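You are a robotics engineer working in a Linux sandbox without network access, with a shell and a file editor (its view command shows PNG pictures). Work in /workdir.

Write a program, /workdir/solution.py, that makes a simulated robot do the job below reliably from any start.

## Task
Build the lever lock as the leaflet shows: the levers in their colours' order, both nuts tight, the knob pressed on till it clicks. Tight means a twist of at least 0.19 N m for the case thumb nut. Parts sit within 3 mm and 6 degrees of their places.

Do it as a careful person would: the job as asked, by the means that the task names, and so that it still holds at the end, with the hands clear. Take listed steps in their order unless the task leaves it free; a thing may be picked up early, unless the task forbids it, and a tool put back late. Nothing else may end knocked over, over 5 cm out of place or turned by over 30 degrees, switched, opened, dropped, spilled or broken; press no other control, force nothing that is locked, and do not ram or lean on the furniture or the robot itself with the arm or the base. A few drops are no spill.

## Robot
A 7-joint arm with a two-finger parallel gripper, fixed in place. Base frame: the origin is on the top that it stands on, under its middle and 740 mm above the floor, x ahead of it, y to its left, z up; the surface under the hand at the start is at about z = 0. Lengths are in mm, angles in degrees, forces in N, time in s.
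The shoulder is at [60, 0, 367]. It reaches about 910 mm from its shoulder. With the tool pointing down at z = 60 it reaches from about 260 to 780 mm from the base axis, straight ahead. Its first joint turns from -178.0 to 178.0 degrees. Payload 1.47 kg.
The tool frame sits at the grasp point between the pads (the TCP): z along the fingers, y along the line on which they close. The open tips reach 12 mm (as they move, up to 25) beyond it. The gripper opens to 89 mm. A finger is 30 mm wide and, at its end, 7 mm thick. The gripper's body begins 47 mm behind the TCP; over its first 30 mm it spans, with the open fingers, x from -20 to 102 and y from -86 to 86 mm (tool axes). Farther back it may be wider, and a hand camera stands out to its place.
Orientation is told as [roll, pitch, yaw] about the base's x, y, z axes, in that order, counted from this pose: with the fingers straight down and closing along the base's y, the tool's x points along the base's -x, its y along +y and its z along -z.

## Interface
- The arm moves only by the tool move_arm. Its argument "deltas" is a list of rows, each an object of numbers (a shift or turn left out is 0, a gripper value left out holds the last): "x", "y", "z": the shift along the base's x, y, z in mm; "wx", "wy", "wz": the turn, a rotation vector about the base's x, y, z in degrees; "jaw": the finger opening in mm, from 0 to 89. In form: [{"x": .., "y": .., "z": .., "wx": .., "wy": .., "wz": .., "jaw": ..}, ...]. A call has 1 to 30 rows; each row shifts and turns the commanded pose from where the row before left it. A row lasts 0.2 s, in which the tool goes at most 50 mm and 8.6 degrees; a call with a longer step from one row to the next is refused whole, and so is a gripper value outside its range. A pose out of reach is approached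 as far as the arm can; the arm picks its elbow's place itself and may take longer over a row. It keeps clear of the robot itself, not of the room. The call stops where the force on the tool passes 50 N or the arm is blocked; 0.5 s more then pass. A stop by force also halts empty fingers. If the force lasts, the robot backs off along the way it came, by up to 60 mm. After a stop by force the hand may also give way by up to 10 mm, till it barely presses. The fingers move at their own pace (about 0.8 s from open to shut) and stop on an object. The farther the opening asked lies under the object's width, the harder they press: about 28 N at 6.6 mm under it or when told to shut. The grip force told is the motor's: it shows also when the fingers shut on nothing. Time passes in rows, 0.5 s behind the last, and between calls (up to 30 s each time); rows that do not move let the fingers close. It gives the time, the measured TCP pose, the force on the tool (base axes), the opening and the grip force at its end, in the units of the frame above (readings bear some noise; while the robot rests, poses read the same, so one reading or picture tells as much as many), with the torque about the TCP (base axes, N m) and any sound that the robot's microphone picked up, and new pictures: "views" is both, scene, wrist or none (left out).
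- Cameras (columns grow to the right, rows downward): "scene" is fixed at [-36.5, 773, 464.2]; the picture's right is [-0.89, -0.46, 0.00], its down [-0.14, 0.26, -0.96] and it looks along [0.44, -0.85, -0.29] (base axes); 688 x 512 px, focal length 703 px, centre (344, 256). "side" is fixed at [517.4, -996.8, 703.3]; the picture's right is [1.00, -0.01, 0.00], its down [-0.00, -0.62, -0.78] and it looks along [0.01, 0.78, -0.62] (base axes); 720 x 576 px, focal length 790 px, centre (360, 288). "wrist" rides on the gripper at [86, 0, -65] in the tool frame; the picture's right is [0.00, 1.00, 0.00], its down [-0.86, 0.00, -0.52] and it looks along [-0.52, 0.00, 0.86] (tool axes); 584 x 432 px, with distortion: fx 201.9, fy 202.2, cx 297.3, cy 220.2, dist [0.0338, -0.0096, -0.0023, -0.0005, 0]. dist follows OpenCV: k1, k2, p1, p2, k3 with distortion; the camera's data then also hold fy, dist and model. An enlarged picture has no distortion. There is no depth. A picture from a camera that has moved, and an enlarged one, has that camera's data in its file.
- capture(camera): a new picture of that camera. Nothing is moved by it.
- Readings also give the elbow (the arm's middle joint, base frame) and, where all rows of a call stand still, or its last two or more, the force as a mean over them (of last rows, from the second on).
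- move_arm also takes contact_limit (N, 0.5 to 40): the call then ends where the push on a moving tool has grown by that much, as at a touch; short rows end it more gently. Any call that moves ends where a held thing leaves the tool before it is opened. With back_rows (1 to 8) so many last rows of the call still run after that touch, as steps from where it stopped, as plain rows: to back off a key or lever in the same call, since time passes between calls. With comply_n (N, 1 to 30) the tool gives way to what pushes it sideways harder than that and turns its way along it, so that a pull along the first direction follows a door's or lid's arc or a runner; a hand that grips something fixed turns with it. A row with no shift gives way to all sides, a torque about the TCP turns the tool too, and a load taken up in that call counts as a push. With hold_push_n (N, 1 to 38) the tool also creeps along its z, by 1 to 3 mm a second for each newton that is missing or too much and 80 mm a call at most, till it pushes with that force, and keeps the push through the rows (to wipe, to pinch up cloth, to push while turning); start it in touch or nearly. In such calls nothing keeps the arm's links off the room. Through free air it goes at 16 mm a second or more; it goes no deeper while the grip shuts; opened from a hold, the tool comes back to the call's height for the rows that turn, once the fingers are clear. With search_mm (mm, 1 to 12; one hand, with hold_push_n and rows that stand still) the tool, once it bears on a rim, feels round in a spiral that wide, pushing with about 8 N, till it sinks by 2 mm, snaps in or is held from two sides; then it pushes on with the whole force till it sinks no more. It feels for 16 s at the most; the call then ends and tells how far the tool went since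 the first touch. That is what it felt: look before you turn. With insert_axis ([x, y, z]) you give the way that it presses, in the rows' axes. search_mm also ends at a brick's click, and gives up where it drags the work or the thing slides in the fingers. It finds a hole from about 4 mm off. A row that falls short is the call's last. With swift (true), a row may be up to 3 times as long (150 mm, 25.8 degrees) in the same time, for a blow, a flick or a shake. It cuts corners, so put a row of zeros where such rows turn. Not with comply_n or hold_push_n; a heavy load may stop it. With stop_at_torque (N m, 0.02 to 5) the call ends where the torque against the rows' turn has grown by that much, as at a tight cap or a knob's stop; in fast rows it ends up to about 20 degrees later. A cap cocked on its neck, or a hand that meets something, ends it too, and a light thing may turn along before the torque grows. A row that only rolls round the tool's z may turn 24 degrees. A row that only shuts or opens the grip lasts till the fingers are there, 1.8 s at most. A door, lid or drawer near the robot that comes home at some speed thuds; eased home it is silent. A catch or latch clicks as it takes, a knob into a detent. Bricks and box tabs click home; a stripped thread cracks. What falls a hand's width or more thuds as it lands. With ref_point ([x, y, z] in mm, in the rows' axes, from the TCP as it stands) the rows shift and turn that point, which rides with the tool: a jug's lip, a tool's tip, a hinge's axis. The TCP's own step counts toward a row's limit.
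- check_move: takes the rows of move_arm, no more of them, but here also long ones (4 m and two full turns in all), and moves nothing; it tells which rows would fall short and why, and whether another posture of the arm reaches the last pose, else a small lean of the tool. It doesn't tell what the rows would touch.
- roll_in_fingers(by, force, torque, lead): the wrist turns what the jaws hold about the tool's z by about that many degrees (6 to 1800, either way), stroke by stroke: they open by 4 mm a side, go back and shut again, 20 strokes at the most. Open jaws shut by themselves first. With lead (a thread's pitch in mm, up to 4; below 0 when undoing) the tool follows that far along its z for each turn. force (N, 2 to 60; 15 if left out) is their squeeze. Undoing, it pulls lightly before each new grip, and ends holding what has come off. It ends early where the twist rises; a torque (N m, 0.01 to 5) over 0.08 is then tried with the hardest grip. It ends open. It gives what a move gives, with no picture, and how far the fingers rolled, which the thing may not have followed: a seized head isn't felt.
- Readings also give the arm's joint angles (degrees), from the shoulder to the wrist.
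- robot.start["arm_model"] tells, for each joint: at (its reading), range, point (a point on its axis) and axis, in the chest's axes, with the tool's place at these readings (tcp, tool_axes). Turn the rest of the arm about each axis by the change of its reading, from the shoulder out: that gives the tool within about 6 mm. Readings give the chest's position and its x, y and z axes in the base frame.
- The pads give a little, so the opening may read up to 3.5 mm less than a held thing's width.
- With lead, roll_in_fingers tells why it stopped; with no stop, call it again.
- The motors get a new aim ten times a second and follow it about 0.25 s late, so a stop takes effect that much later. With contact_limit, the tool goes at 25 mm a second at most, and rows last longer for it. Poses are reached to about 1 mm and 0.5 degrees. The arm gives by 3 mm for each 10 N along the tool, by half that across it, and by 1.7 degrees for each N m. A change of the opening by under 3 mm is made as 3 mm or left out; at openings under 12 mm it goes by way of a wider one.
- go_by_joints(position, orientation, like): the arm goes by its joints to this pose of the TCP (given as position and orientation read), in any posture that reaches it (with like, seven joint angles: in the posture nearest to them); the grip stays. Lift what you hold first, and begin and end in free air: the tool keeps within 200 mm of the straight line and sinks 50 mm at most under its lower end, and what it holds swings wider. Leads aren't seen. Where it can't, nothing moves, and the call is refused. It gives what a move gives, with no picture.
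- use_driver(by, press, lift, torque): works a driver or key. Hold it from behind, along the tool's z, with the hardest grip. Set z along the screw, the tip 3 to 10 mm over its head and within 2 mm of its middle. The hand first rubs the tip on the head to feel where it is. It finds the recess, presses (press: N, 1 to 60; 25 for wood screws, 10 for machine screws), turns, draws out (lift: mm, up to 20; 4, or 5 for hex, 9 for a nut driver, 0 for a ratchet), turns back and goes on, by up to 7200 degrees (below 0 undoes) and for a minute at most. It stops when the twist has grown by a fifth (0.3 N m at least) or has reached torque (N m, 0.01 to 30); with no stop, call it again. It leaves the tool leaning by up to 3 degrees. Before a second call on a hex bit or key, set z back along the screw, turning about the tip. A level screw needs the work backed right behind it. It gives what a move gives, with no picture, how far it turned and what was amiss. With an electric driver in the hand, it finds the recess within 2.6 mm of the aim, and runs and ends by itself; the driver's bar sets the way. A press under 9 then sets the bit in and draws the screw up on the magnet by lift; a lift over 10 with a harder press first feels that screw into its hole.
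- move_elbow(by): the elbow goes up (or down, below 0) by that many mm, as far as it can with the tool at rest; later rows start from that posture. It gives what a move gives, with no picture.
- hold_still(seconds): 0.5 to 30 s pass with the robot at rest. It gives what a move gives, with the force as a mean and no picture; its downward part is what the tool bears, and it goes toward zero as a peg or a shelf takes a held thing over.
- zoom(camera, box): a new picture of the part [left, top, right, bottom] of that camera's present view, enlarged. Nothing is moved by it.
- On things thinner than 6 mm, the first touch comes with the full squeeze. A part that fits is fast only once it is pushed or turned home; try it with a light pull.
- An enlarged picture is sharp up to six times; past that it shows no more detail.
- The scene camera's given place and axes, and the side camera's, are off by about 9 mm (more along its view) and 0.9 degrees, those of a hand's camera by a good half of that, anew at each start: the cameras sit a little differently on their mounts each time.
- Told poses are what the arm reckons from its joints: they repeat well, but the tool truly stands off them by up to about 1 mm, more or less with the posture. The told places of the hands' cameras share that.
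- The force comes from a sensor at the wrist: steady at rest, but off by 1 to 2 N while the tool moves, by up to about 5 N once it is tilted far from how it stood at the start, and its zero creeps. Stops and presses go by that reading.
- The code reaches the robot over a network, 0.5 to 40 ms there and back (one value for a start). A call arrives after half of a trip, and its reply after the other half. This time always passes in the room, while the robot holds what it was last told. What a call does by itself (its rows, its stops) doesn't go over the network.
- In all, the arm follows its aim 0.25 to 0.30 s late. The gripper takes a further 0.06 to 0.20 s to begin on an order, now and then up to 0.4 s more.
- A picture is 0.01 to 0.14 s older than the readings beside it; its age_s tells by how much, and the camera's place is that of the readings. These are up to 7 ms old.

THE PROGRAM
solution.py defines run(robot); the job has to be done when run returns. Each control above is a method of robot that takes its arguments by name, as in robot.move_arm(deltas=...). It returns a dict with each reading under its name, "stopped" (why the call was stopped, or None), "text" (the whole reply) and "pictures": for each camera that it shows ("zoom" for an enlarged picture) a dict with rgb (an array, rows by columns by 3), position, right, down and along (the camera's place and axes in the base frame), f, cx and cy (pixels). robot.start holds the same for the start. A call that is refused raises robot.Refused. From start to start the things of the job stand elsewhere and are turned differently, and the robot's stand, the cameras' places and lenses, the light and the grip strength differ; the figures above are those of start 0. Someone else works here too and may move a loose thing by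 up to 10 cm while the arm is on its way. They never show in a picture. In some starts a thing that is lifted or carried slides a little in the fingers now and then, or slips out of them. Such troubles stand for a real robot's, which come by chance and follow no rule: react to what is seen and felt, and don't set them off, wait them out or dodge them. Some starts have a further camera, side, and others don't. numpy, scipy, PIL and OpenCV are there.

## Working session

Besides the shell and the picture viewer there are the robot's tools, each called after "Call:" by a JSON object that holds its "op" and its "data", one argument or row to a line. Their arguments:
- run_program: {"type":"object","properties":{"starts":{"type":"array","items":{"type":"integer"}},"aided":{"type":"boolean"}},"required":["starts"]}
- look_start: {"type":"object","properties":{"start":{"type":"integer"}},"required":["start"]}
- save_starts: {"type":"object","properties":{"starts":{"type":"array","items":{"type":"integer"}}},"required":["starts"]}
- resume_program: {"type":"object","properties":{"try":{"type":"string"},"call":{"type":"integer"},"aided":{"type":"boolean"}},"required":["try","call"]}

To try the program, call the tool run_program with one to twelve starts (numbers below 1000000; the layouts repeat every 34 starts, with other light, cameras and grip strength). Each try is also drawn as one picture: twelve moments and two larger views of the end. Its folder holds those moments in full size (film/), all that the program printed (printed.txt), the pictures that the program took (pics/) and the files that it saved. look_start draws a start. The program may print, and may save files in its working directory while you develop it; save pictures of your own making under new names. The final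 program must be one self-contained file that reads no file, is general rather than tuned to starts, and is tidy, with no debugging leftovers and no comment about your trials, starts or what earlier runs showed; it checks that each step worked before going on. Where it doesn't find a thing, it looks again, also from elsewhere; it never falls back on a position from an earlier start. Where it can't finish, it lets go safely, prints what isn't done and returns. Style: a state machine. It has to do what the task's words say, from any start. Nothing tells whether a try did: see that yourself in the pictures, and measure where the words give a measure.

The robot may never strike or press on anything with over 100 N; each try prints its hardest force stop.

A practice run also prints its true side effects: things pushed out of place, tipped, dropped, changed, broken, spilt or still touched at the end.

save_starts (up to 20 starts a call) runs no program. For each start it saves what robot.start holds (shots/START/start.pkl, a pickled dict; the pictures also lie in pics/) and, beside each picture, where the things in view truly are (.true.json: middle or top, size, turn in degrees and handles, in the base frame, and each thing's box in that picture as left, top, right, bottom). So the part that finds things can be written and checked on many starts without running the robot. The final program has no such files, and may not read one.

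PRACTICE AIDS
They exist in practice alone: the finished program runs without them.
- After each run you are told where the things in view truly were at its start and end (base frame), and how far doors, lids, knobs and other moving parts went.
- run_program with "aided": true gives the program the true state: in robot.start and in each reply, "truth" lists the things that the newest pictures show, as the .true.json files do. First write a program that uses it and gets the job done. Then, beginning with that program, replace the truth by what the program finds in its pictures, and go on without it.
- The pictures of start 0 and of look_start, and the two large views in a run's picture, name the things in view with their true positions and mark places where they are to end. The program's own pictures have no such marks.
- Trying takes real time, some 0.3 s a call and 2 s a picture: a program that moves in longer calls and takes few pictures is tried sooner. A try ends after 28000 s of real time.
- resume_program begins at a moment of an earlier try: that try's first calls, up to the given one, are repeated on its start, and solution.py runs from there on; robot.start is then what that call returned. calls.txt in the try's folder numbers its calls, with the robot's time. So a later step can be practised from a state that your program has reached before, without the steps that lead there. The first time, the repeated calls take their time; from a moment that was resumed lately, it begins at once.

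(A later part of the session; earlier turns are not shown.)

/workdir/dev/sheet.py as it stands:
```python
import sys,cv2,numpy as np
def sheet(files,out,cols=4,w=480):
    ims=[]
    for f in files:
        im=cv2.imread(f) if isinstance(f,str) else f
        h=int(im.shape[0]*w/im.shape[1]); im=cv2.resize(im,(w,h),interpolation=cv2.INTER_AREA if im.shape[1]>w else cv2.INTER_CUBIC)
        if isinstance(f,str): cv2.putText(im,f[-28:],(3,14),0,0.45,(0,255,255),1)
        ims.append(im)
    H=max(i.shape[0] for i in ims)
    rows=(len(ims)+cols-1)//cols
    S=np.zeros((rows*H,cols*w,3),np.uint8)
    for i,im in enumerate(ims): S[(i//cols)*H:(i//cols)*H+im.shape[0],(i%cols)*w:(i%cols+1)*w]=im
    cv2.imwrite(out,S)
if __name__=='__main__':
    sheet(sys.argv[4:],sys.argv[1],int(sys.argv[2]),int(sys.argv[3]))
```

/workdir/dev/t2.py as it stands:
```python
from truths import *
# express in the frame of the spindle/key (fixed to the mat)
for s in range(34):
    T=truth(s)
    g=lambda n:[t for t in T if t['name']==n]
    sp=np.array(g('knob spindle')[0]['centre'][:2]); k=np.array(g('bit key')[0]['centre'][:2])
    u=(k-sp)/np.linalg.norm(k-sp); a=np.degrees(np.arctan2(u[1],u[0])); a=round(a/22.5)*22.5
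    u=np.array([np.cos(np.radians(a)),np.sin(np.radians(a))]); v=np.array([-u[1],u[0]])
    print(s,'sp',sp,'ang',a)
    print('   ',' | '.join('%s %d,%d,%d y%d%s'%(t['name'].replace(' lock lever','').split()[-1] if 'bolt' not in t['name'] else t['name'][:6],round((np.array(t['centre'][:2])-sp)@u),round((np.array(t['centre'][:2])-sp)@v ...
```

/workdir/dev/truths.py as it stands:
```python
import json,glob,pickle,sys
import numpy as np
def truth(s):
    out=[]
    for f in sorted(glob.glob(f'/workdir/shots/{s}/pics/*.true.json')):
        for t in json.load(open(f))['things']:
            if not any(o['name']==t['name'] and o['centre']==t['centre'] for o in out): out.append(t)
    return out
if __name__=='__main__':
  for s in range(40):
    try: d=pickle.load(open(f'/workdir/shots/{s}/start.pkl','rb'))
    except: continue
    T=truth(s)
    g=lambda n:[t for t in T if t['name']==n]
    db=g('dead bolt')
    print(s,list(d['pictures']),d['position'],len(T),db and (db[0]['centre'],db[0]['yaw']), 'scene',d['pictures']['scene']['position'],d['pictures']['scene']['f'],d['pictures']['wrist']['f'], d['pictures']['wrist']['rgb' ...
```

View /workdir/dev/s.png

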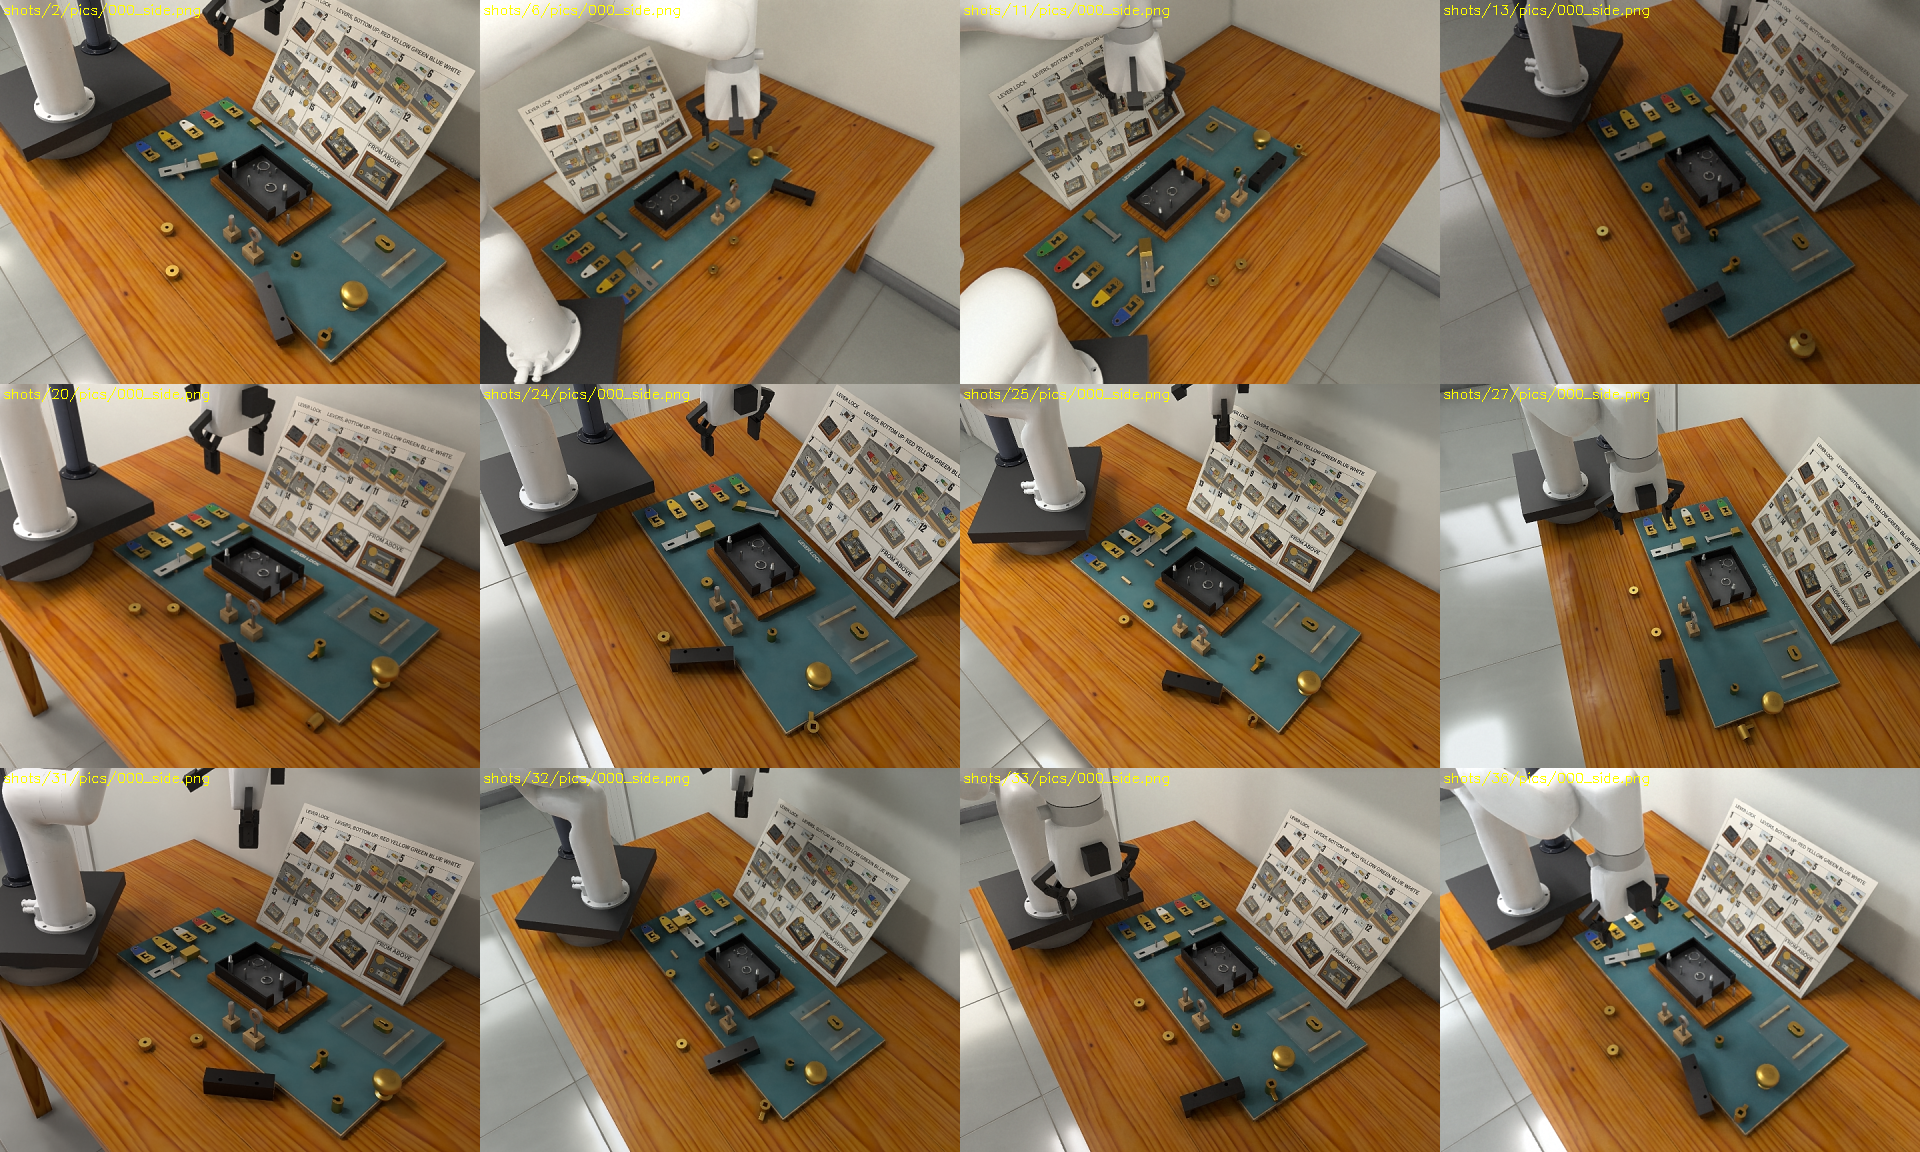

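```bash
cd /workdir; cat > solution.py <<'E'
import numpy as np, cv2
def run(robot):
    for i,box in enumerate([[380,20,720,335],[425,40,565,160],[540,55,700,190],[390,100,540,210],[510,130,670,260],[385,150,520,260],[490,200,640,330]]):
        r=robot.zoom(camera='side',box=box)
        p=r['pictures']['zoom']
        print({k:(v.shape if k=='rgb' else v) for k,v in p.items()})
    print(r['text'])
    r=robot.zoom(camera='wrist',box=[150,100,300,300])
    p=r['pictures']['zoom']
    print({k:(v.shape if k=='rgb' else v) for k,v in p.items()})
    r=robot.zoom(camera='wrist',box=[0,0,584,432])
    p=r['pictures']['zoom']
    print({k:(v.shape if k=='rgb' else v) for k,v in p.items()})
    r=robot.zoom(camera='wrist',box=[150,100,200,130])
    p=r['pictures']['zoom']
    print({k:(v.shape if k=='rgb' else v) for k,v in p.items()})
    print(r.keys())
    r=robot.check_move(deltas=[{'x':100,'z':-200}])
    print(r)
    r=robot.move_arm(deltas=[{'x':10}])
    print(r)
E
```

```text
(no output)
```

Call:
{"op": "run_program", "data": {
  "starts": [0],
  "aided": true
}}

```text
start 0: the program ran to its end; ended at 1 s after 12 calls; force stops 0; side effects: none; picture: runs/004_start0/film.png
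truly, at the start (base frame, mm): dead bolt middle [387.0, -129.0, 31.0], turned 45.0 degrees; red lock lever middle [411.0, 39.0, 21.0], turned -45.0 degrees; yellow lock lever middle [329.0, -43.0, 21.0], turned -45.0 degrees; green lock lever middle [452.0, 80.0, 21.0], turned -45.0 degrees; blue lock lever middle [288.0, -84.0, 21.0], turned -45.0 degrees; white lock lever middle [370.0, -2.0, 21.0], turned -45.0 degrees; key curtain middle [653.0, -369.0, 23.0], turned -96.0 degrees; latch follower middle [696.0, -504.0, 25.0], turned 43.0 degrees; latch bolt middle [665.0, -94.0, 20.0], turned -44.0 degrees; bolt keep middle [583.0, -490.0, 16.0], turned 28.0 degrees; clear lock cover middle [769.0, -295.0, 27.0], turned -45.0 degrees; knob spindle middle [499.0, -293.0, 41.0], turned -45.0 degrees; bit key middle [544.0, -339.0, 53.0], turned -45.0 degrees; case thumb nut middle [462.0, -383.0, 7.0], turned 88.0 degrees; case thumb nut middle [384.0, -304.0, 7.0], turned 144.0 degrees; door knob middle [747.0, -436.0, 33.0], turned 126.0 degrees
truly, at the end (base frame, mm): dead bolt middle [387.0, -129.0, 31.0], turned 45.0 degrees; red lock lever middle [411.0, 39.0, 21.0], turned -45.0 degrees; yellow lock lever middle [329.0, -43.0, 21.0], turned -45.0 degrees; green lock lever middle [452.0, 80.0, 21.0], turned -45.0 degrees; blue lock lever middle [288.0, -84.0, 21.0], turned -45.0 degrees; white lock lever middle [370.0, -2.0, 21.0], turned -45.0 degrees; key curtain middle [653.0, -369.0, 23.0], turned -96.0 degrees; latch follower middle [696.0, -504.0, 25.0], turned 43.0 degrees; latch bolt middle [665.0, -94.0, 20.0], turned -44.0 degrees; bolt keep middle [583.0, -490.0, 16.0], turned 28.0 degrees; clear lock cover middle [769.0, -295.0, 27.0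], turned -45.0 degrees; knob spindle middle [499.0, -293.0, 41.0], turned -45.0 degrees; bit key middle [544.0, -339.0, 53.0], turned -45.0 degrees; case thumb nut middle [462.0, -383.0, 7.0], turned 88.0 degrees; case thumb nut middle [384.0, -304.0, 7.0], turned 144.0 degrees; door knob middle [747.0, -436.0, 33.0], turned 126.0 degrees
38.1, -77.6, 131.9, -41.8, 64.7, -147.4], 'elbow': [99.0, -175.0, 605.1], "joints allow a turn about the tool's z of": [350.0, -40.0], 'chest position': [-0.1, -0.1, 367.1], 'chest axes': [[1.0, 0.0, 0.0], [0.0, 1.0, 0.0], [0.0, 0.0, 1.0]], 'truth': [{'name': 'dead bolt', 'centre': [387.0, -129.0, 31.0], 'size': [124.0, 26.0, 26.0], 'yaw': 45.0, 'tilt': 0, 'foot_top_z': [18.0, 44.0]}, {'name': 'red lock lever', 'centre': [411.0, 39.0, 21.0], 'size': [70.0, 28.0, 3.0], 'yaw': -45.0, 'tilt': 0, 'foot_top_z': [19.0, 22.0]}, {'name': 'yellow lock lever', 'centre': [329.0, -43.0, 21.0], 'size': [70.0, 28.0, 3.0], 'yaw': -45.0, 'tilt': 0, 'foot_top_z': [19.0, 22.0]}, {'name': 'green lock lever', 'centre': [452.0, 80.0, 21.0], 'size': [70.0, 28.0, 3.0], 'yaw': -45.0, 'tilt': 0, 'foot_top_z': [19.0, 22.0]}, {'name': 'blue lock lever', 'centre': [288.0, -84.0, 21.0], 'size': [70.0, 28.0, 3.0], 'yaw': -45.0, 'tilt': 0, 'foot_top_z': [19.0, 22.0]}, {'name': 'white lock lever', 'centre': [370.0, -2.0, 21.0], 'size': [70.0, 28.0, 3.0], 'yaw': -45.0, 'tilt': 0, 'foot_top_z': [19.0, 22.0]}, {'name': 'key curtain', 'centre': [653.0, -369.0, 23.0], 'size': [18.0, 18.0, 24.0], 'yaw': -96.0, 'tilt': 0, 'foot_top_z': [11.0, 35.0]}, {'name': 'latch follower', 'centre': [696.0, -504.0, 25.0], 'size': [20.0, 36.0, 27.0], 'yaw': 43.0, 'tilt': 0, 'foot_top_z': [11.0, 38.0]}, {'name': 'latch bolt', 'centre': [665.0, -94.0, 20.0], 'size': [110.0, 24.0, 18.0], 'yaw':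 -44.0, 'tilt': 0, 'foot_top_z': [11.0, 29.0]}, {'name': 'bolt keep', 'centre': [583.0, -490.0, 16.0], 'size': [30.0, 116.0, 32.0], 'yaw': 28.0, 'tilt': 0, 'foot_top_z': [0.0, 32.0]}, {'name': 'clear lock cover', 'centre': [769.0, -295.0, 27.0], 'size': [150.0, 116.0, 15.0], 'yaw': -45.0, 'tilt': 0, 'foot_top_z': [19.0, 34.0]}, {'name': 'knob spindle', 'centre': [499.0, -293.0, 41.0], 'size': [11.0, 11.0, 59.0], 'yaw': -45.0, 'tilt': 0, 'foot_top_z': [11.0, 70.0]}, {'name': 'bit key', 'centre': [544.0, -339.0, 53.0], 'size': [28.0, 7.0, 84.0], 'yaw': -45.0, 'tilt': 0, 'foot_top_z': [11.0, 95.0]}, {'name': 'case thumb nut', 'centre': [462.0, -383.0, 7.0], 'size': [25.0, 25.0, 13.0], 'yaw': 88.0, 'tilt': 0, 'foot_top_z': [0.0, 13.0]}, {'name': 'case thumb nut', 'centre': [384.0, -304.0, 7.0], 'size': [25.0, 25.0, 13.0], 'yaw': 144.0, 'tilt': 0, 'foot_top_z': [0.0, 13.0]}, {'name': 'door knob', 'centre': [747.0, -436.0, 33.0], 'size': [46.0, 45.0, 44.0], 'yaw': 126.0, 'tilt': 0, 'foot_top_z': [11.0, 55.0]}], 'pictures': {}}
```

```bash
cd /workdir/runs/004_start0; ls . pics film; cut -c1-900 printed.txt; cat calls.txt
```

```text
.:
calls.txt
film
film.png
pics
printed.txt
solution.py

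film:
00_0s.png
01_0s.png
02_0s.png
03_0s.png
04_0s.png
05_0s.png
06_1s.png
07_1s.png
08_1s.png
09_1s.png
10_1s.png
11_1s.png

pics:
000_scene.json
000_scene.png
000_side.json
000_side.png
000_wrist.json
000_wrist.png
001_zoom.json
001_zoom.png
002_zoom.json
002_zoom.png
003_zoom.json
003_zoom.png
004_zoom.json
004_zoom.png
005_zoom.json
005_zoom.png
006_zoom.json
006_zoom.png
007_zoom.json
007_zoom.png
008_zoom.json
008_zoom.png
009_zoom.json
009_zoom.png
010_zoom.json
010_zoom.png
{'position': array([ 517.4, -996.8,  703.3]), 'right': array([ 1.    , -0.0072,  0.    ]), 'down': array([-0.0045, -0.6227, -0.7825]), 'along': array([ 0.0057,  0.7824, -0.6227]), 'f': 1445.0, 'cx': 61.7, 'cy': 490.1, 'age_s': 0.089, 'rgb': (576, 720, 3)}
{'position': array([ 517.4, -996.8,  703.3]), 'right': array([ 1.    , -0.0072,  0.    ]), 'down': array([-0.0045, -0.6227, -0.7825]), 'along': array([ 0.0057,  0.7824, -0.6227]), 'f': 3793.1, 'cx': -288.0, 'cy': 1190.4, 'age_s': 0.075, 'rgb': (576, 720, 3)}
{'position': array([ 517.4, -996.8,  703.3]), 'right': array([ 1.    , -0.0072,  0.    ]), 'down': array([-0.0045, -0.6227, -0.7825]), 'along': array([ 0.0057,  0.7824, -0.6227]), 'f': 3371.6, 'cx': -749.3, 'cy': 994.1, 'age_s': 0.072, 'rgb': (576, 720, 3)}
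{'position': array([ 517.4, -996.8,  703.3]), 'right': array([ 1.    , -0.0072,  0.    ]), 'down': array([-0.0045, -0.6227, -0.7825]), 'along': array([ 0.0057,  0.7824, -0.6227]), 'f': 3793.1, 'cx': -144.0, 'cy': 926.4, 'age_s': 0.082, 'rgb': (576, 720, 3)}
{'position': array([ 517.4, -996.8,  703.3]), 'right': array([ 1.    , -0.0072,  0.    ]), 'down': array([-0.0045, -0.6227, -0.7825]), 'along': array([ 0.0057,  0.7824, -0.6227]), 'f': 3501.3, 'cx': -659.1, 'cy': 700.1, 'age_s': 0.068, 'rgb': (576, 720, 3)}
{'position': array([ 517.4, -996.8,  703.3]), 'right': array([ 1.    , -0.0072,  0.    ]), 'down': array([-0.0045, -0.6227, -0.7825]), 'along': array([ 0.0057,  0.7824, -0.6227]), 'f': 4137.9, 'cx': -124.4, 'cy': 722.6, 'age_s': 0.088, 'rgb': (576, 720, 3)}
{'position': array([ 517.4, -996.8,  703.3]), 'right': array([ 1.    , -0.0072,  0.    ]), 'down': array([-0.0045, -0.6227, -0.7825]), 'along': array([ 0.0057,  0.7824, -0.6227]), 'f': 3501.3, 'cx': -548.3, 'cy': 389.9, 'age_s': 0.075, 'rgb': (576, 720, 3)}
4.43 times; it has an f, cx and cy of its own
{'position': array([377.2,   2.3, 328.8]), 'right': array([7.0e-04, 1.0e+00, 1.6e-03]), 'down': array([ 0.8565, -0.0014,  0.5161]), 'along': array([ 0.5161,  0.0009, -0.8565]), 'f': 445.5, 'cx': 448.8, 'cy': 260.9, 'age_s': 0.097, 'rgb': (436, 584, 3)}
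{'position': array([377.2,   2.3, 328.8]), 'right': array([7.0e-04, 1.0e+00, 1.6e-03]), 'down': array([ 0.8565, -0.0014,  0.5161]), 'along': array([ 0.5161,  0.0009, -0.8565]), 'f': 203.1, 'cx': 297.0, 'cy': 219.7, 'age_s': 0.073, 'rgb': (436, 584, 3)}
{'position': array([377.2,   2.3, 328.8]), 'right': array([7.0e-04, 1.0e+00, 1.5e-03]), 'down': array([ 0.8565, -0.0014,  0.5161]), 'along': array([ 0.5161,  0.0009, -0.8565]), 'f': 2421.5, 'cx': 1728.3, 'cy': 1450.0, 'age_s': 0.093, 'rgb': (436, 584, 3)}
dict_keys(['stopped', 'text', '11.99 times; it has an f, cx and cy of its own', 'truth', 'pictures'])
{'stopped': None, 'text': 'every row is in reach', 'every row is in reach': '', 'truth': [{'name': 'dead bolt', 'centre': [387.0, -129.0, 31.0], 'size': [124.0, 26.0, 26.0], 'yaw': 45.0, 'tilt': 0, 'foot_top_z': [18.0, 44.0]}, {'name': 'red lock lever', 'centre': [411.0, 39.0, 21.0], 'size': [70.0, 28.0, 3.0], 'yaw': -45.0, 'tilt': 0, 'foot_top_z': [19.0, 22.0]}, {'name': 'yellow lock lever', 'centre': [329.0, -43.0, 21.0], 'size': [70.0, 28.0, 3.0], 'yaw': -45.0, 'tilt': 0, 'foot_top_z': [19.0, 22.0]}, {'name': 'green lock lever', 'centre': [452.0, 80.0, 21.0], 'size': [70.0, 28.0, 3.0], 'yaw': -45.0, 'tilt': 0, 'foot_top_z': [19.0, 22.0]}, {'name': 'blue lock lever', 'centre': [288.0, -84.0, 21.0], 'size': [70.0, 28.0, 3.0], 'yaw': -45.0, 'tilt': 0, 'foot_top_z': [19.0, 22.0]}, {'name': 'white lock lever', 'centre': [370.0, -2.0, 21.0], 'size': [70.0, 28.0, 3.0], 'yaw': -45.0, 'tilt': 
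{'stopped': None, 'text': "time_s: 1.0\nposition: [472.8, 2.4, 263.6]\norientation: [0.0, 0.0, 0.0]\nft_force: [0.0, 0.2, 0.1]\nwrist_torque: [-0.03, 0.0, 0.0]\nwidth: 88.8\ngripper_force: 0.0\njoint angles: [86.1, -38.1, -77.6, 131.9, -41.8, 64.7, -147.4]\nelbow: [99.0, -175.0, 605.1]\njoints allow a turn about the tool's z of: [350.0, -40.0]\nchest position: [-0.1, -0.1, 367.1]\nchest axes: [[1.0, 0.0, 0.0], [0.0, 1.0, 0.0], [0.0, 0.0, 1.0]]", 'time_s': 1.0, 'position': [472.8, 2.4, 263.6], 'orientation': [0.0, 0.0, 0.0], 'ft_force': [0.0, 0.2, 0.1], 'wrist_torque': [-0.03, 0.0, 0.0], 'width': 88.8, 'gripper_force': 0.0, 'joint angles': [86.1, -38.1, -77.6, 131.9, -41.8, 64.7, -147.4], 'elbow': [99.0, -175.0, 605.1], "joints allow a turn about the tool's z of": [350.0, -40.0], 'chest position': [-0.1, -0.1, 367.1], 'chest axes': [[1.0, 0.0, 0.0], [0.0, 1.0, 0.0], [0.0, 0.0, 1.0]], 'tru
1 0.0 s zoom
2 0.1 s zoom
3 0.1 s zoom
4 0.1 s zoom
5 0.1 s zoom
6 0.1 s zoom
7 0.2 s zoom
8 0.2 s zoom
9 0.2 s zoom
10 0.2 s zoom
11 0.2 s check_move
12 1.0 s move_arm
```

```bash
cd /workdir; python3 dev/sheet.py dev/s.png 3 720 runs/004_start0/pics/00[2-7]_zoom.png
```

```text
(no output)
```

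View /workdir/dev/s.png

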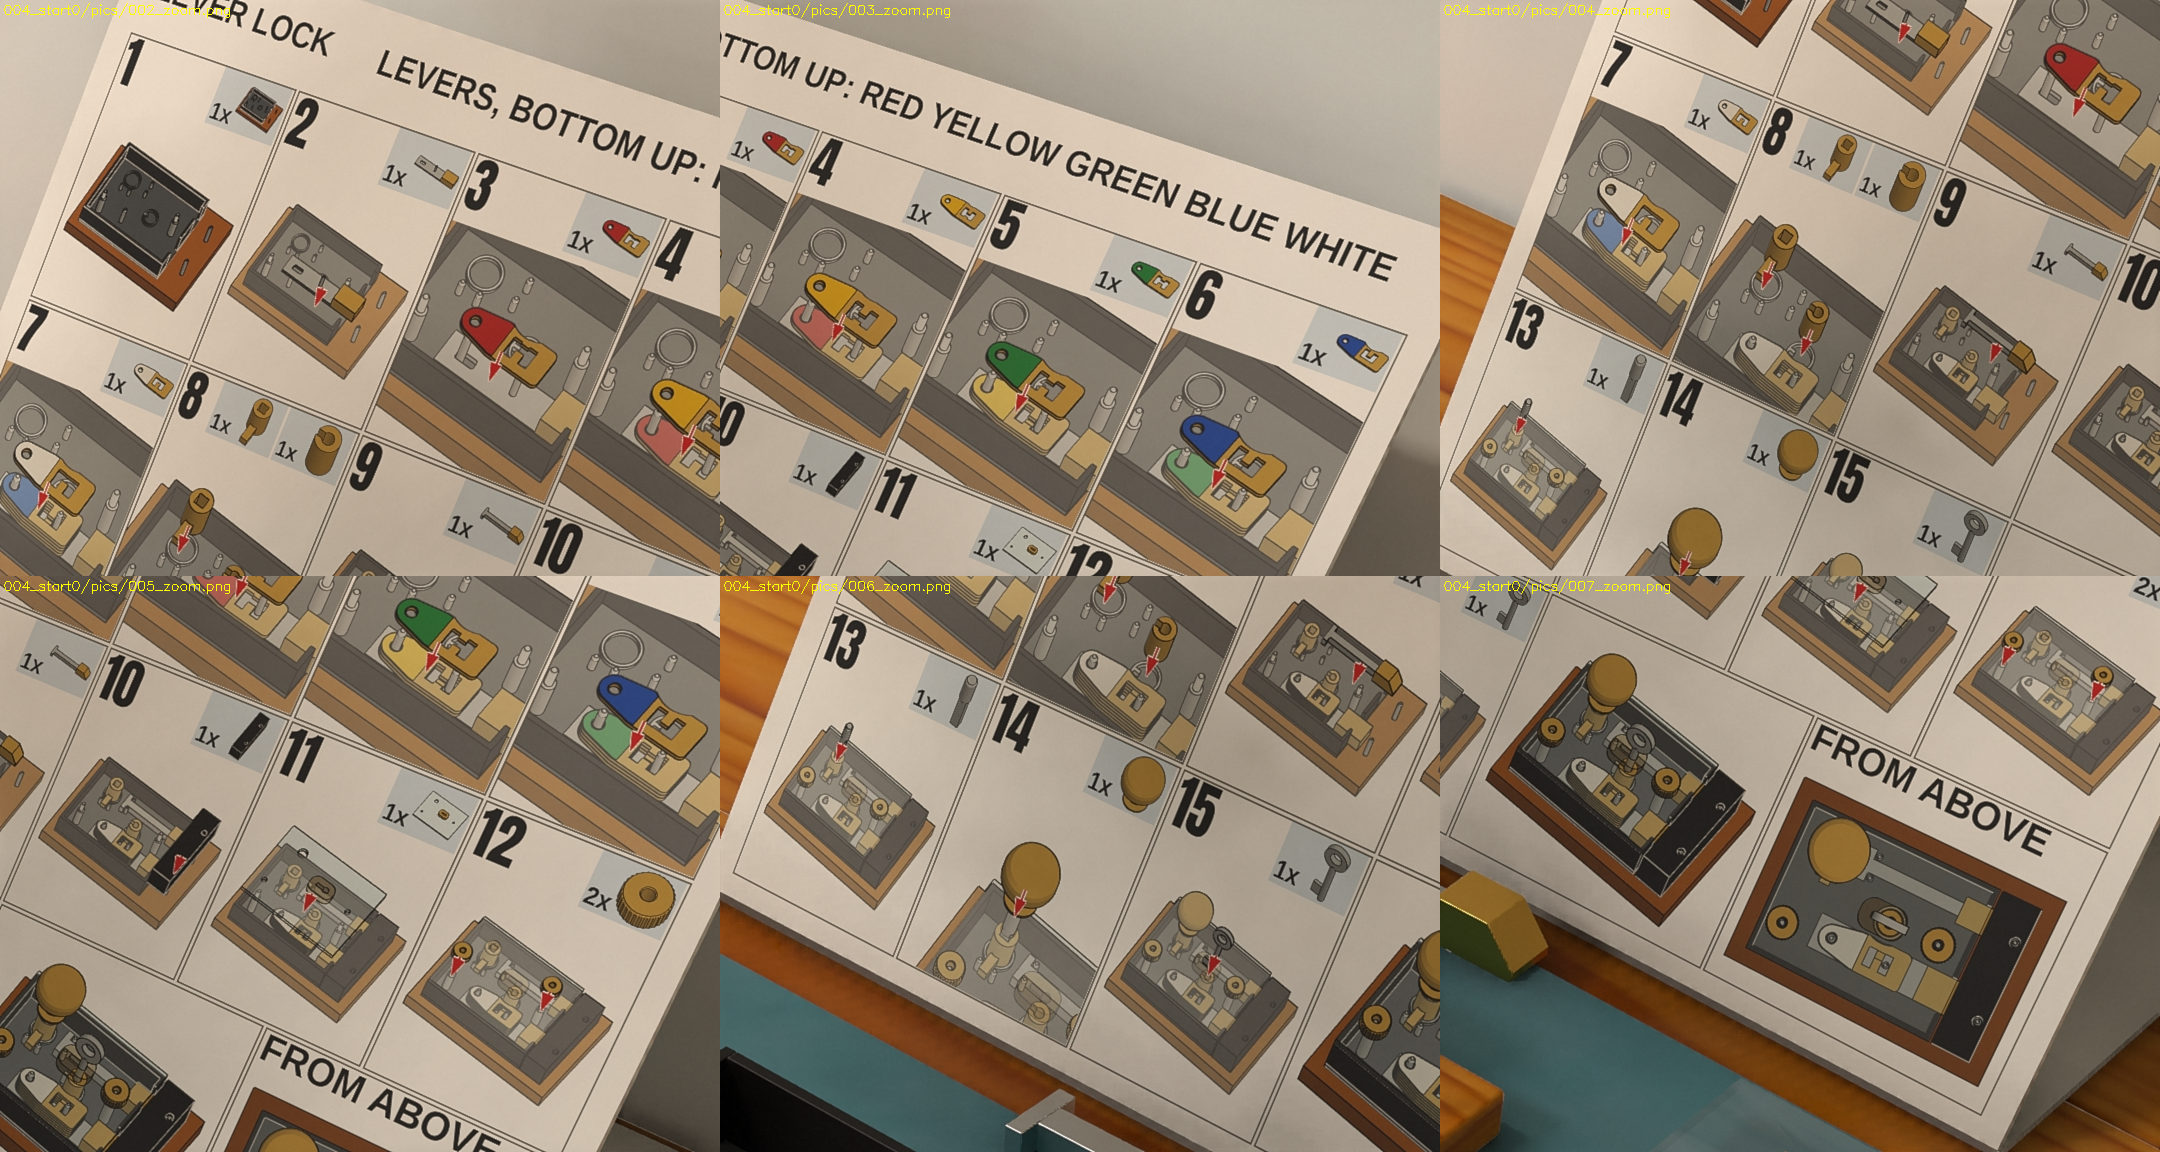

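```bash
cd /workdir/dev; cat > t3.py <<'E'
from truths import *
for s in range(34):
    T=truth(s)
    d=pickle.load(open(f'/workdir/shots/{s}/start.pkl','rb'))
    m=d['arm_model']; c=np.array(d['chest position']); b=np.array(m['point'][0])+c
    g=lambda n:[t for t in T if t['name']==n]
    r=lambda n:[int(np.linalg.norm(np.array(t['centre'][:2])-b[:2])) for t in g(n)]
    print(s,b.round(),m['axis'][0],np.round(d['joint angles']).astype(int).tolist(),*[n.split()[-1][:4]+str(r(n)) for n in ['blue lock lever','dead bolt','clear lock cover','door knob','latch follower','key curtain','bolt keep']], set(map(str,m['range']))!=set(['[-175.0, 175.0]','[-116.0, 118.0]','[-3.0, 181.0]','[-95.0, 178.0]']))
E
python3 t3.py
```

```text
0 [ 60.  -0. 367.] [0.0, 0.0, 1.0] [83, -39, -75, 134, -42, 65, -147] leve[243] bolt[351] cove[767] knob[813] foll[811] curt[698] keep[716] False
1 [ 60.  -0. 367.] [0.0, 0.0, 1.0] [-80, -17, 5, 131, 2, 65, 104] leve[178] bolt[287] cove[703] knob[716] foll[729] curt[596] keep[544] False
2 [ 60.   0. 367.] [0.0, 0.0, 1.0] [53, -12, -19, 128, -4, 64, -144] leve[179] bolt[285] cove[702] knob[708] foll[712] curt[587] keep[618] False
3 [ 60.   0. 367.] [0.0, 0.0, 1.0] [-68, 3, -1, 120, 0, 57, 110] leve[171] bolt[275] cove[687] knob[710] foll[644] curt[741] keep[600] False
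4 [ 60.  -0. 367.] [0.0, 0.0, 1.0] [-58, -27, 5, 143, 3, 64, 125] leve[242] bolt[351] cove[767] knob[775] foll[788] curt[655] keep[688] False
5 [ 60.   0. 367.] [0.0, 0.0, 1.0] [94, -36, -75, 124, -37, 72, -144] leve[226] bolt[334] cove[749] knob[806] foll[760] curt[645] keep[618] False
6 [ 60.   0. 367.] [0.0, 0.0, 1.0] [-46, 2, -3, 117, 0, 60, 131] leve[171] bolt[233] cove[687] knob[711] foll[788] curt[590] keep[676] False
7 [ 60.   0. 367.] [0.0, 0.0, 1.0] [86, -36, -75, 134, -40, 62, -145] leve[267] bolt[374] cove[788] knob[765] foll[799] curt[693] keep[698] False
8 [ 60.  -0. 367.] [0.0, 0.0, 1.0] [-47, -6, 6, 126, 1, 61, 138] leve[177] bolt[300] cove[702] knob[751] foll[649] curt[693] keep[540] False
9 [ 60.   0. 367.] [0.0, 0.0, 1.0] [76, -40, -73, 132, -41, 68, -154] leve[171] bolt[275] cove[687] knob[738] foll[666] curt[590] keep[686] False
10 [ 60.   0. 367.] [0.0, 0.0, 1.0] [84, 60, -112, 126, 53, 88, 132] leve[226] bolt[334] cove[749] knob[766] foll[738] curt[663] keep[639] False
11 [ 60.   0. 367.] [0.0, 0.0, 1.0] [60, 47, -93, 117, 50, 74, 128] leve[178] bolt[282] cove[702] knob[716] foll[745] curt[596] keep[634] False
12 [ 60.   0. 367.] [0.0, 0.0, 1.0] [85, -31, -72, 134, -34, 61, -146] leve[225] bolt[322] cove[724] knob[746] foll[692] curt[805] keep[661] False
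13 [ 60.   0. 367.] [0.0, 0.0, 1.0] [73, -28, -65, 132, -28, 63, -156] leve[131] bolt[239] cove[656] knob[790] foll[600] curt[526] keep[627] False
14 [ 60.   0. 367.] [0.0, 0.0, 1.0] [84, -36, -74, 134, -40, 64, -146] leve[178] bolt[287] cove[702] knob[731] foll[649] curt[734] keep[652] False
15 [ 60.   0. 367.] [0.0, 0.0, 1.0] [-43, -2, 2, 113, 0, 69, 139] leve[177] bolt[272] cove[675] knob[728] foll[705] curt[587] keep[688] False
16 [ 60.   0. 367.] [0.0, 0.0, 1.0] [74, -27, -45, 129, -20, 73, -141] leve[157] bolt[263] cove[676] knob[673] foll[610] curt[572] keep[627] False
17 [ 60.  -0. 367.] [0.0, 0.0, 1.0] [-67, -12, 6, 139, 2, 52, 118] leve[131] bolt[239] cove[656] knob[667] foll[600] curt[547] keep[470] False
18 [ 60.   0. 367.] [0.0, 0.0, 1.0] [-67, -18, 6, 145, 2, 53, 117] leve[131] bolt[239] cove[656] knob[668] foll[704] curt[737] keep[621] False
19 [ 60.  -0. 367.] [0.0, 0.0, 1.0] [-99, -54, 70, 128, 50, 82, 129] leve[220] bolt[324] cove[735] knob[760] foll[711] curt[639] keep[729] False
20 [ 60.  -0. 367.] [0.0, 0.0, 1.0] [54, -11, -25, 130, -5, 60, -147] leve[177] bolt[274] cove[680] knob[723] foll[605] curt[667] keep[515] False
21 [ 60.   0. 367.] [0.0, 0.0, 1.0] [-61, -12, 5, 126, 1, 65, 124] leve[228] bolt[331] cove[743] knob[710] foll[802] curt[698] keep[606] False
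22 [ 60.   0. 367.] [0.0, 0.0, 1.0] [75, -30, -68, 133, -31, 63, -155] leve[124] bolt[222] cove[632] knob[630] foll[562] curt[511] keep[572] False
23 [ 60.   0. 367.] [0.0, 0.0, 1.0] [-54, -22, 19, 143, 8, 58, 140] leve[177] bolt[272] cove[675] knob[741] foll[746] curt[710] keep[588] False
24 [ 60.   0. 367.] [0.0, 0.0, 1.0] [43, -10, 6, 134, 1, 55, -132] leve[219] bolt[310] cove[706] knob[690] foll[727] curt[574] keep[510] False
25 [ 60.  -0. 367.] [0.0, 0.0, 1.0] [79, -32, -70, 133, -34, 63, -151] leve[177] bolt[240] cove[674] knob[744] foll[642] curt[714] keep[592] False
26 [ 60.   0. 367.] [0.0, 0.0, 1.0] [-71, -9, 4, 132, 1, 57, 112] leve[275] bolt[382] cove[797] knob[760] foll[813] curt[695] keep[688] False
27 [ 60.   0. 367.] [0.0, 0.0, 1.0] [93, -29, -68, 132, -30, 63, -138] leve[246] bolt[345] cove[748] knob[792] foll[797] curt[717] keep[632] False
28 [ 60.  -0. 367.] [0.0, 0.0, 1.0] [-45, -11, 15, 127, 3, 63, 148] leve[220] bolt[324] cove[735] knob[808] foll[775] curt[639] keep[682] False
29 [ 60.   0. 367.] [0.0, 0.0, 1.0] [-96, -50, 64, 122, 43, 87, 134] leve[157] bolt[263] cove[676] knob[818] foll[684] curt[558] keep[605] False
30 [ 60.   0. 367.] [0.0, 0.0, 1.0] [72, -38, -70, 132, -38, 68, -157] leve[177] bolt[272] cove[674] knob[708] foll[719] curt[639] keep[549] False
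31 [ 60.  -0. 367.] [0.0, 0.0, 1.0] [-99, -51, 66, 124, 45, 85, 130] leve[157] bolt[235] cove[676] knob[727] foll[610] curt[679] keep[532] False
32 [ 60.   0. 367.] [0.0, 0.0, 1.0] [73, -24, -45, 137, -19, 62, -140] leve[131] bolt[226] cove[656] knob[691] foll[673] curt[639] keep[546] False
33 [ 60.   0. 367.] [0.0, 0.0, 1.0] [78, -54, -58, 134, -44, 84, -140] leve[176] bolt[274] cove[680] knob[669] foll[689] curt[555] keep[621] False
```

```bash
cd /workdir; python3 dev/sheet.py dev/s.png 3 640 shots/22/pics/000_{side,scene,wrist}.png shots/17/pics/000_{side,scene,wrist}.png
```

```text
(no output)
```

View /workdir/dev/s.png

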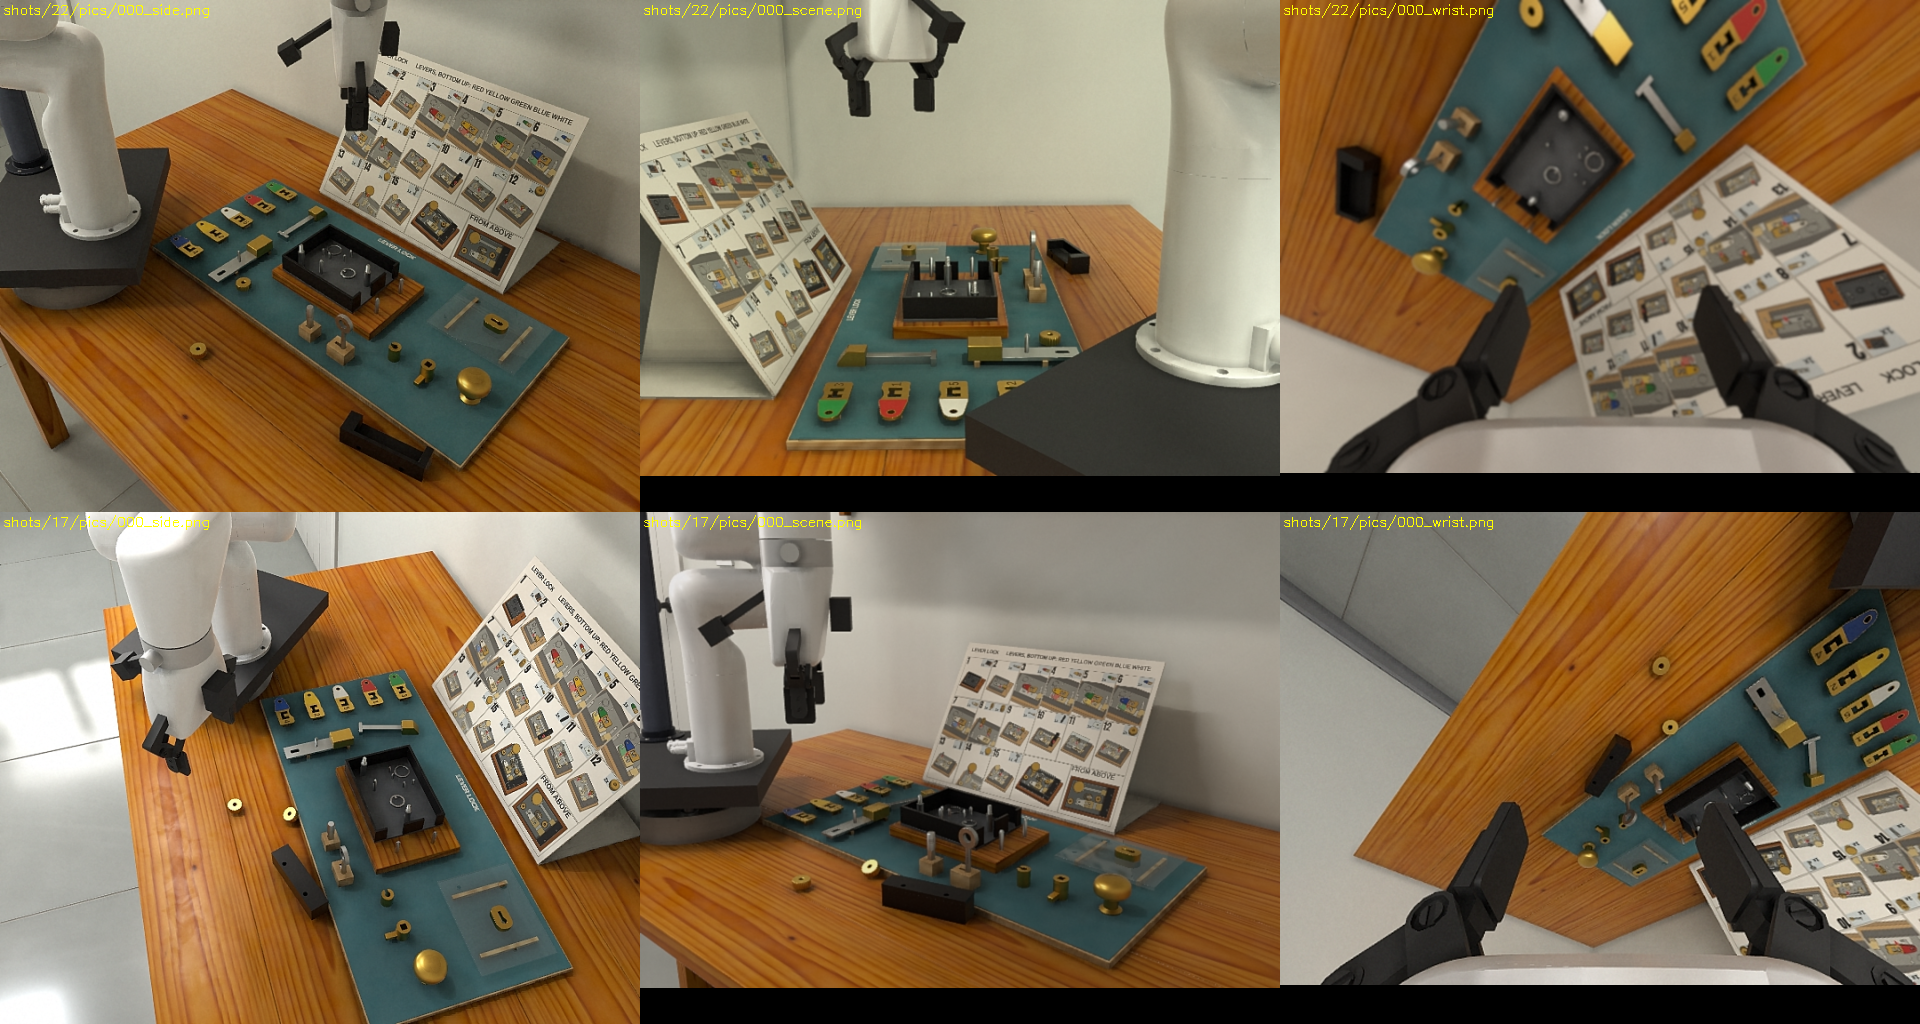

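```bash
cd /workdir
cat > dev/base0.py <<'E'
import numpy as np, cv2, time, pickle
from scipy.spatial.transform import Rotation as Rot
R0=np.diag([-1.,1.,-1.])
def rv(v): return Rot.from_rotvec(np.radians(v)).as_matrix()
def rvec(R): return np.degrees(Rot.from_matrix(R).as_rotvec())
def Rz(a): return rv([0,0,a])
def Ry(a): return rv([0,a,0])
def Rx(a): return rv([a,0,0])
def TT(R=np.eye(3),p=(0,0,0)):
    T=np.eye(4);T[:3,:3]=R;T[:3,3]=p;return T
def pose_of(r): return TT(Rot.from_euler('xyz',r['orientation'],degrees=True).as_matrix()@R0,r['position'])
def rpy(T): return Rot.from_matrix(T[:3,:3]@R0).as_euler('xyz',degrees=True)
class Kin:
    def __init__(s,start):
        m=start['arm_model'];c=np.array(start['chest position'])
        s.q0=np.array(m['at']);s.P=np.array(m['point'])+c;s.A=np.array(m['axis']);s.A/=np.linalg.norm(s.A,axis=1)[:,None]
        s.lim=np.array(m['range']);s.T0=TT(Rot.from_matrix(np.array(m['tool_axes']).T).as_matrix(),np.array(m['tcp'])+c)
    def fk(s,q):
        T=np.eye(4);P=[];A=[]
        for i in range(7):
            P.append(T[:3,:3]@s.P[i]+T[:3,3]);A.append(T[:3,:3]@s.A[i])
            R=rv(s.A[i]*(q[i]-s.q0[i]));T=T@TT(R,s.P[i]-R@s.P[i])
        return T@s.T0,np.array(P),np.array(A)
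    def ik(s,T,q=None):
        if q is None:
            az=np.degrees(np.arctan2(T[1,3],T[0,3]-60));yaw=rpy(T)[2]
            q=np.array([az,10,0,110,0,60,(az+180-yaw+180)%360-180])
        q=np.array(q,float)
        for it in range(100):
            F,P,A=s.fk(q)
            e=np.r_[T[:3,3]-F[:3,3],np.radians(rvec(T[:3,:3]@F[:3,:3].T))*300]
            J=np.c_[np.cross(A,F[:3,3]-P),A*300].T
            Ji=J.T@np.linalg.inv(J@J.T+100*np.eye(6))
            n=np.zeros(7);n[2]=-np.radians(q[2])*.3
            dq=np.degrees(Ji@e+(np.eye(7)-np.linalg.pinv(J)@J)@n)
            q=np.clip(q+dq*min(1,15/(abs(dq).max()+1e-9)),s.lim[:,0],s.lim[:,1])
            if abs(dq).max()<.01:break
        return q,np.linalg.norm(e)
CAM=TT(np.array([[0,1,0],[-.8565,0,-.5161],[-.5161,0,.8565]]).T,[85.6,0,-65])
class Arm:
    def __init__(s,robot):
        s.r=robot;s.last=robot.start;s.kin=Kin(robot.start) if 'arm_model' in robot.start else None;s.n=0;s.log=[]
    @property
    def T(s): return pose_of(s.last)
    def rows(s,T,step=45,ang=8):
        A=s.T;d=T[:3,3]-A[:3,3];w=rvec(T[:3,:3]@A[:3,:3].T)
        n=int(max(1,np.ceil(np.linalg.norm(d)/step),np.ceil(np.linalg.norm(w)/ang)))
        return [dict(zip(['x','y','z','wx','wy','wz'],map(float,np.r_[d,w]/n))) for i in range(n)]
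    def go(s,T,jaw=None,step=45,**k):
        rows=s.rows(T,step)
        if jaw is not None: rows[0]['jaw']=jaw
        for i in range(0,len(rows),30):
            s.last=s.r.move_arm(deltas=rows[i:i+30],**k)
            if s.last['stopped']: print('stopped',s.last['stopped']);break
        return s.last
    def jaw(s,w):
        s.last=s.r.move_arm(deltas=[{'jaw':w}]);return s.last
    def joints(s,T):
        q,e=s.kin.ik(T)
        s.last=s.r.go_by_joints(position=T[:3,3].tolist(),orientation=rpy(T).tolist(),like=q.tolist());return s.last
    def shot(s,pt,size,tag=''):
        C=s.T@CAM;p=np.linalg.inv(C)@np.r_[pt,1];x,y=p[:2]/p[2];r2=x*x+y*y;k=1+.0338*r2-.0096*r2*r2
        u,v=297.3+201.9*x*k,220.2+202.2*y*k;h=max(size/2/p[2]*202,48.7)
        u=np.clip(u,h,584-h);v=np.clip(v,h*.74,432-h*.74)
        r=s.r.zoom(camera='wrist',box=[int(u-h),int(v-h*.74),int(u+h),int(v+h*.74)])
        s.keep(r['pictures']['zoom'],tag);return r
    def keep(s,p,tag):
        s.log.append(dict(tag=tag,pic=p,T=s.T,q=s.last['joint angles'],width=s.last['width']))
    def full(s,tag=''):
        r=s.r.capture(camera='wrist');s.keep(r['pictures']['wrist'],tag);return r
    def save(s,f='log.pkl'): pickle.dump(s.log,open(f,'wb'))
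def down(p,yaw,tilt=0):
    return TT(Rz(yaw)@Ry(tilt)@R0,p)
def view(pt,yaw,elev_off,dist,tilt=0):
    """tool pose with the camera dist from pt; the line of sight leans elev_off from the vertical toward the fingers' side"""
    R=Rz(yaw)@Ry(tilt)@R0
    d=Rz(yaw)@np.array([np.sin(np.radians(elev_off)),0,-np.cos(np.radians(elev_off))])
    return TT(R,np.array(pt)-d*dist-R@CAM[:3,3])
E
cat > dev/e1.py <<'E'
def run(robot):
    a=Arm(robot);t0=time.time()
    th={t['name']:t for t in robot.start['truth']}
    sp=np.array(th['knob spindle']['centre']);sp[2]=0;ang=-45
    M=TT(Rz(ang),sp);W=lambda u,v,z:(M@[u,v,z,1])[:3]
    c=W(0,120,30)
    T=down(W(-60,60,300),ang+180);a.joints(T);print(a.last['text'])
    a.go(T);print(a.last['position'],T[:3,3]);a.go(T);print(a.last['position'])
    for i in range(3):
        a.last=robot.move_arm(deltas=[{'x':0}]);print(a.last['position'],a.last['orientation'])
    print(time.time()-t0)
    for yaw in (180,225,270,135,90):
        a.go(view(c,ang+yaw,10,300));a.full('cal');a.shot(c,260,'case')
        print(yaw,a.last['position'],a.last['joint angles'],time.time()-t0)
    for yaw,off in ((90,0),(180,0),(180,35),(270,35)):
        a.go(view(c,ang+yaw,off,210))
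        for u in (-45,45):
            for v in (-30,30): a.shot(W(u,120+v,30),110,'caseq')
        print(yaw,a.last['position'],a.last['joint angles'],time.time()-t0)
    a.save()
E
cat dev/base0.py dev/e1.py > solution.py
```

```text
(no output)
```

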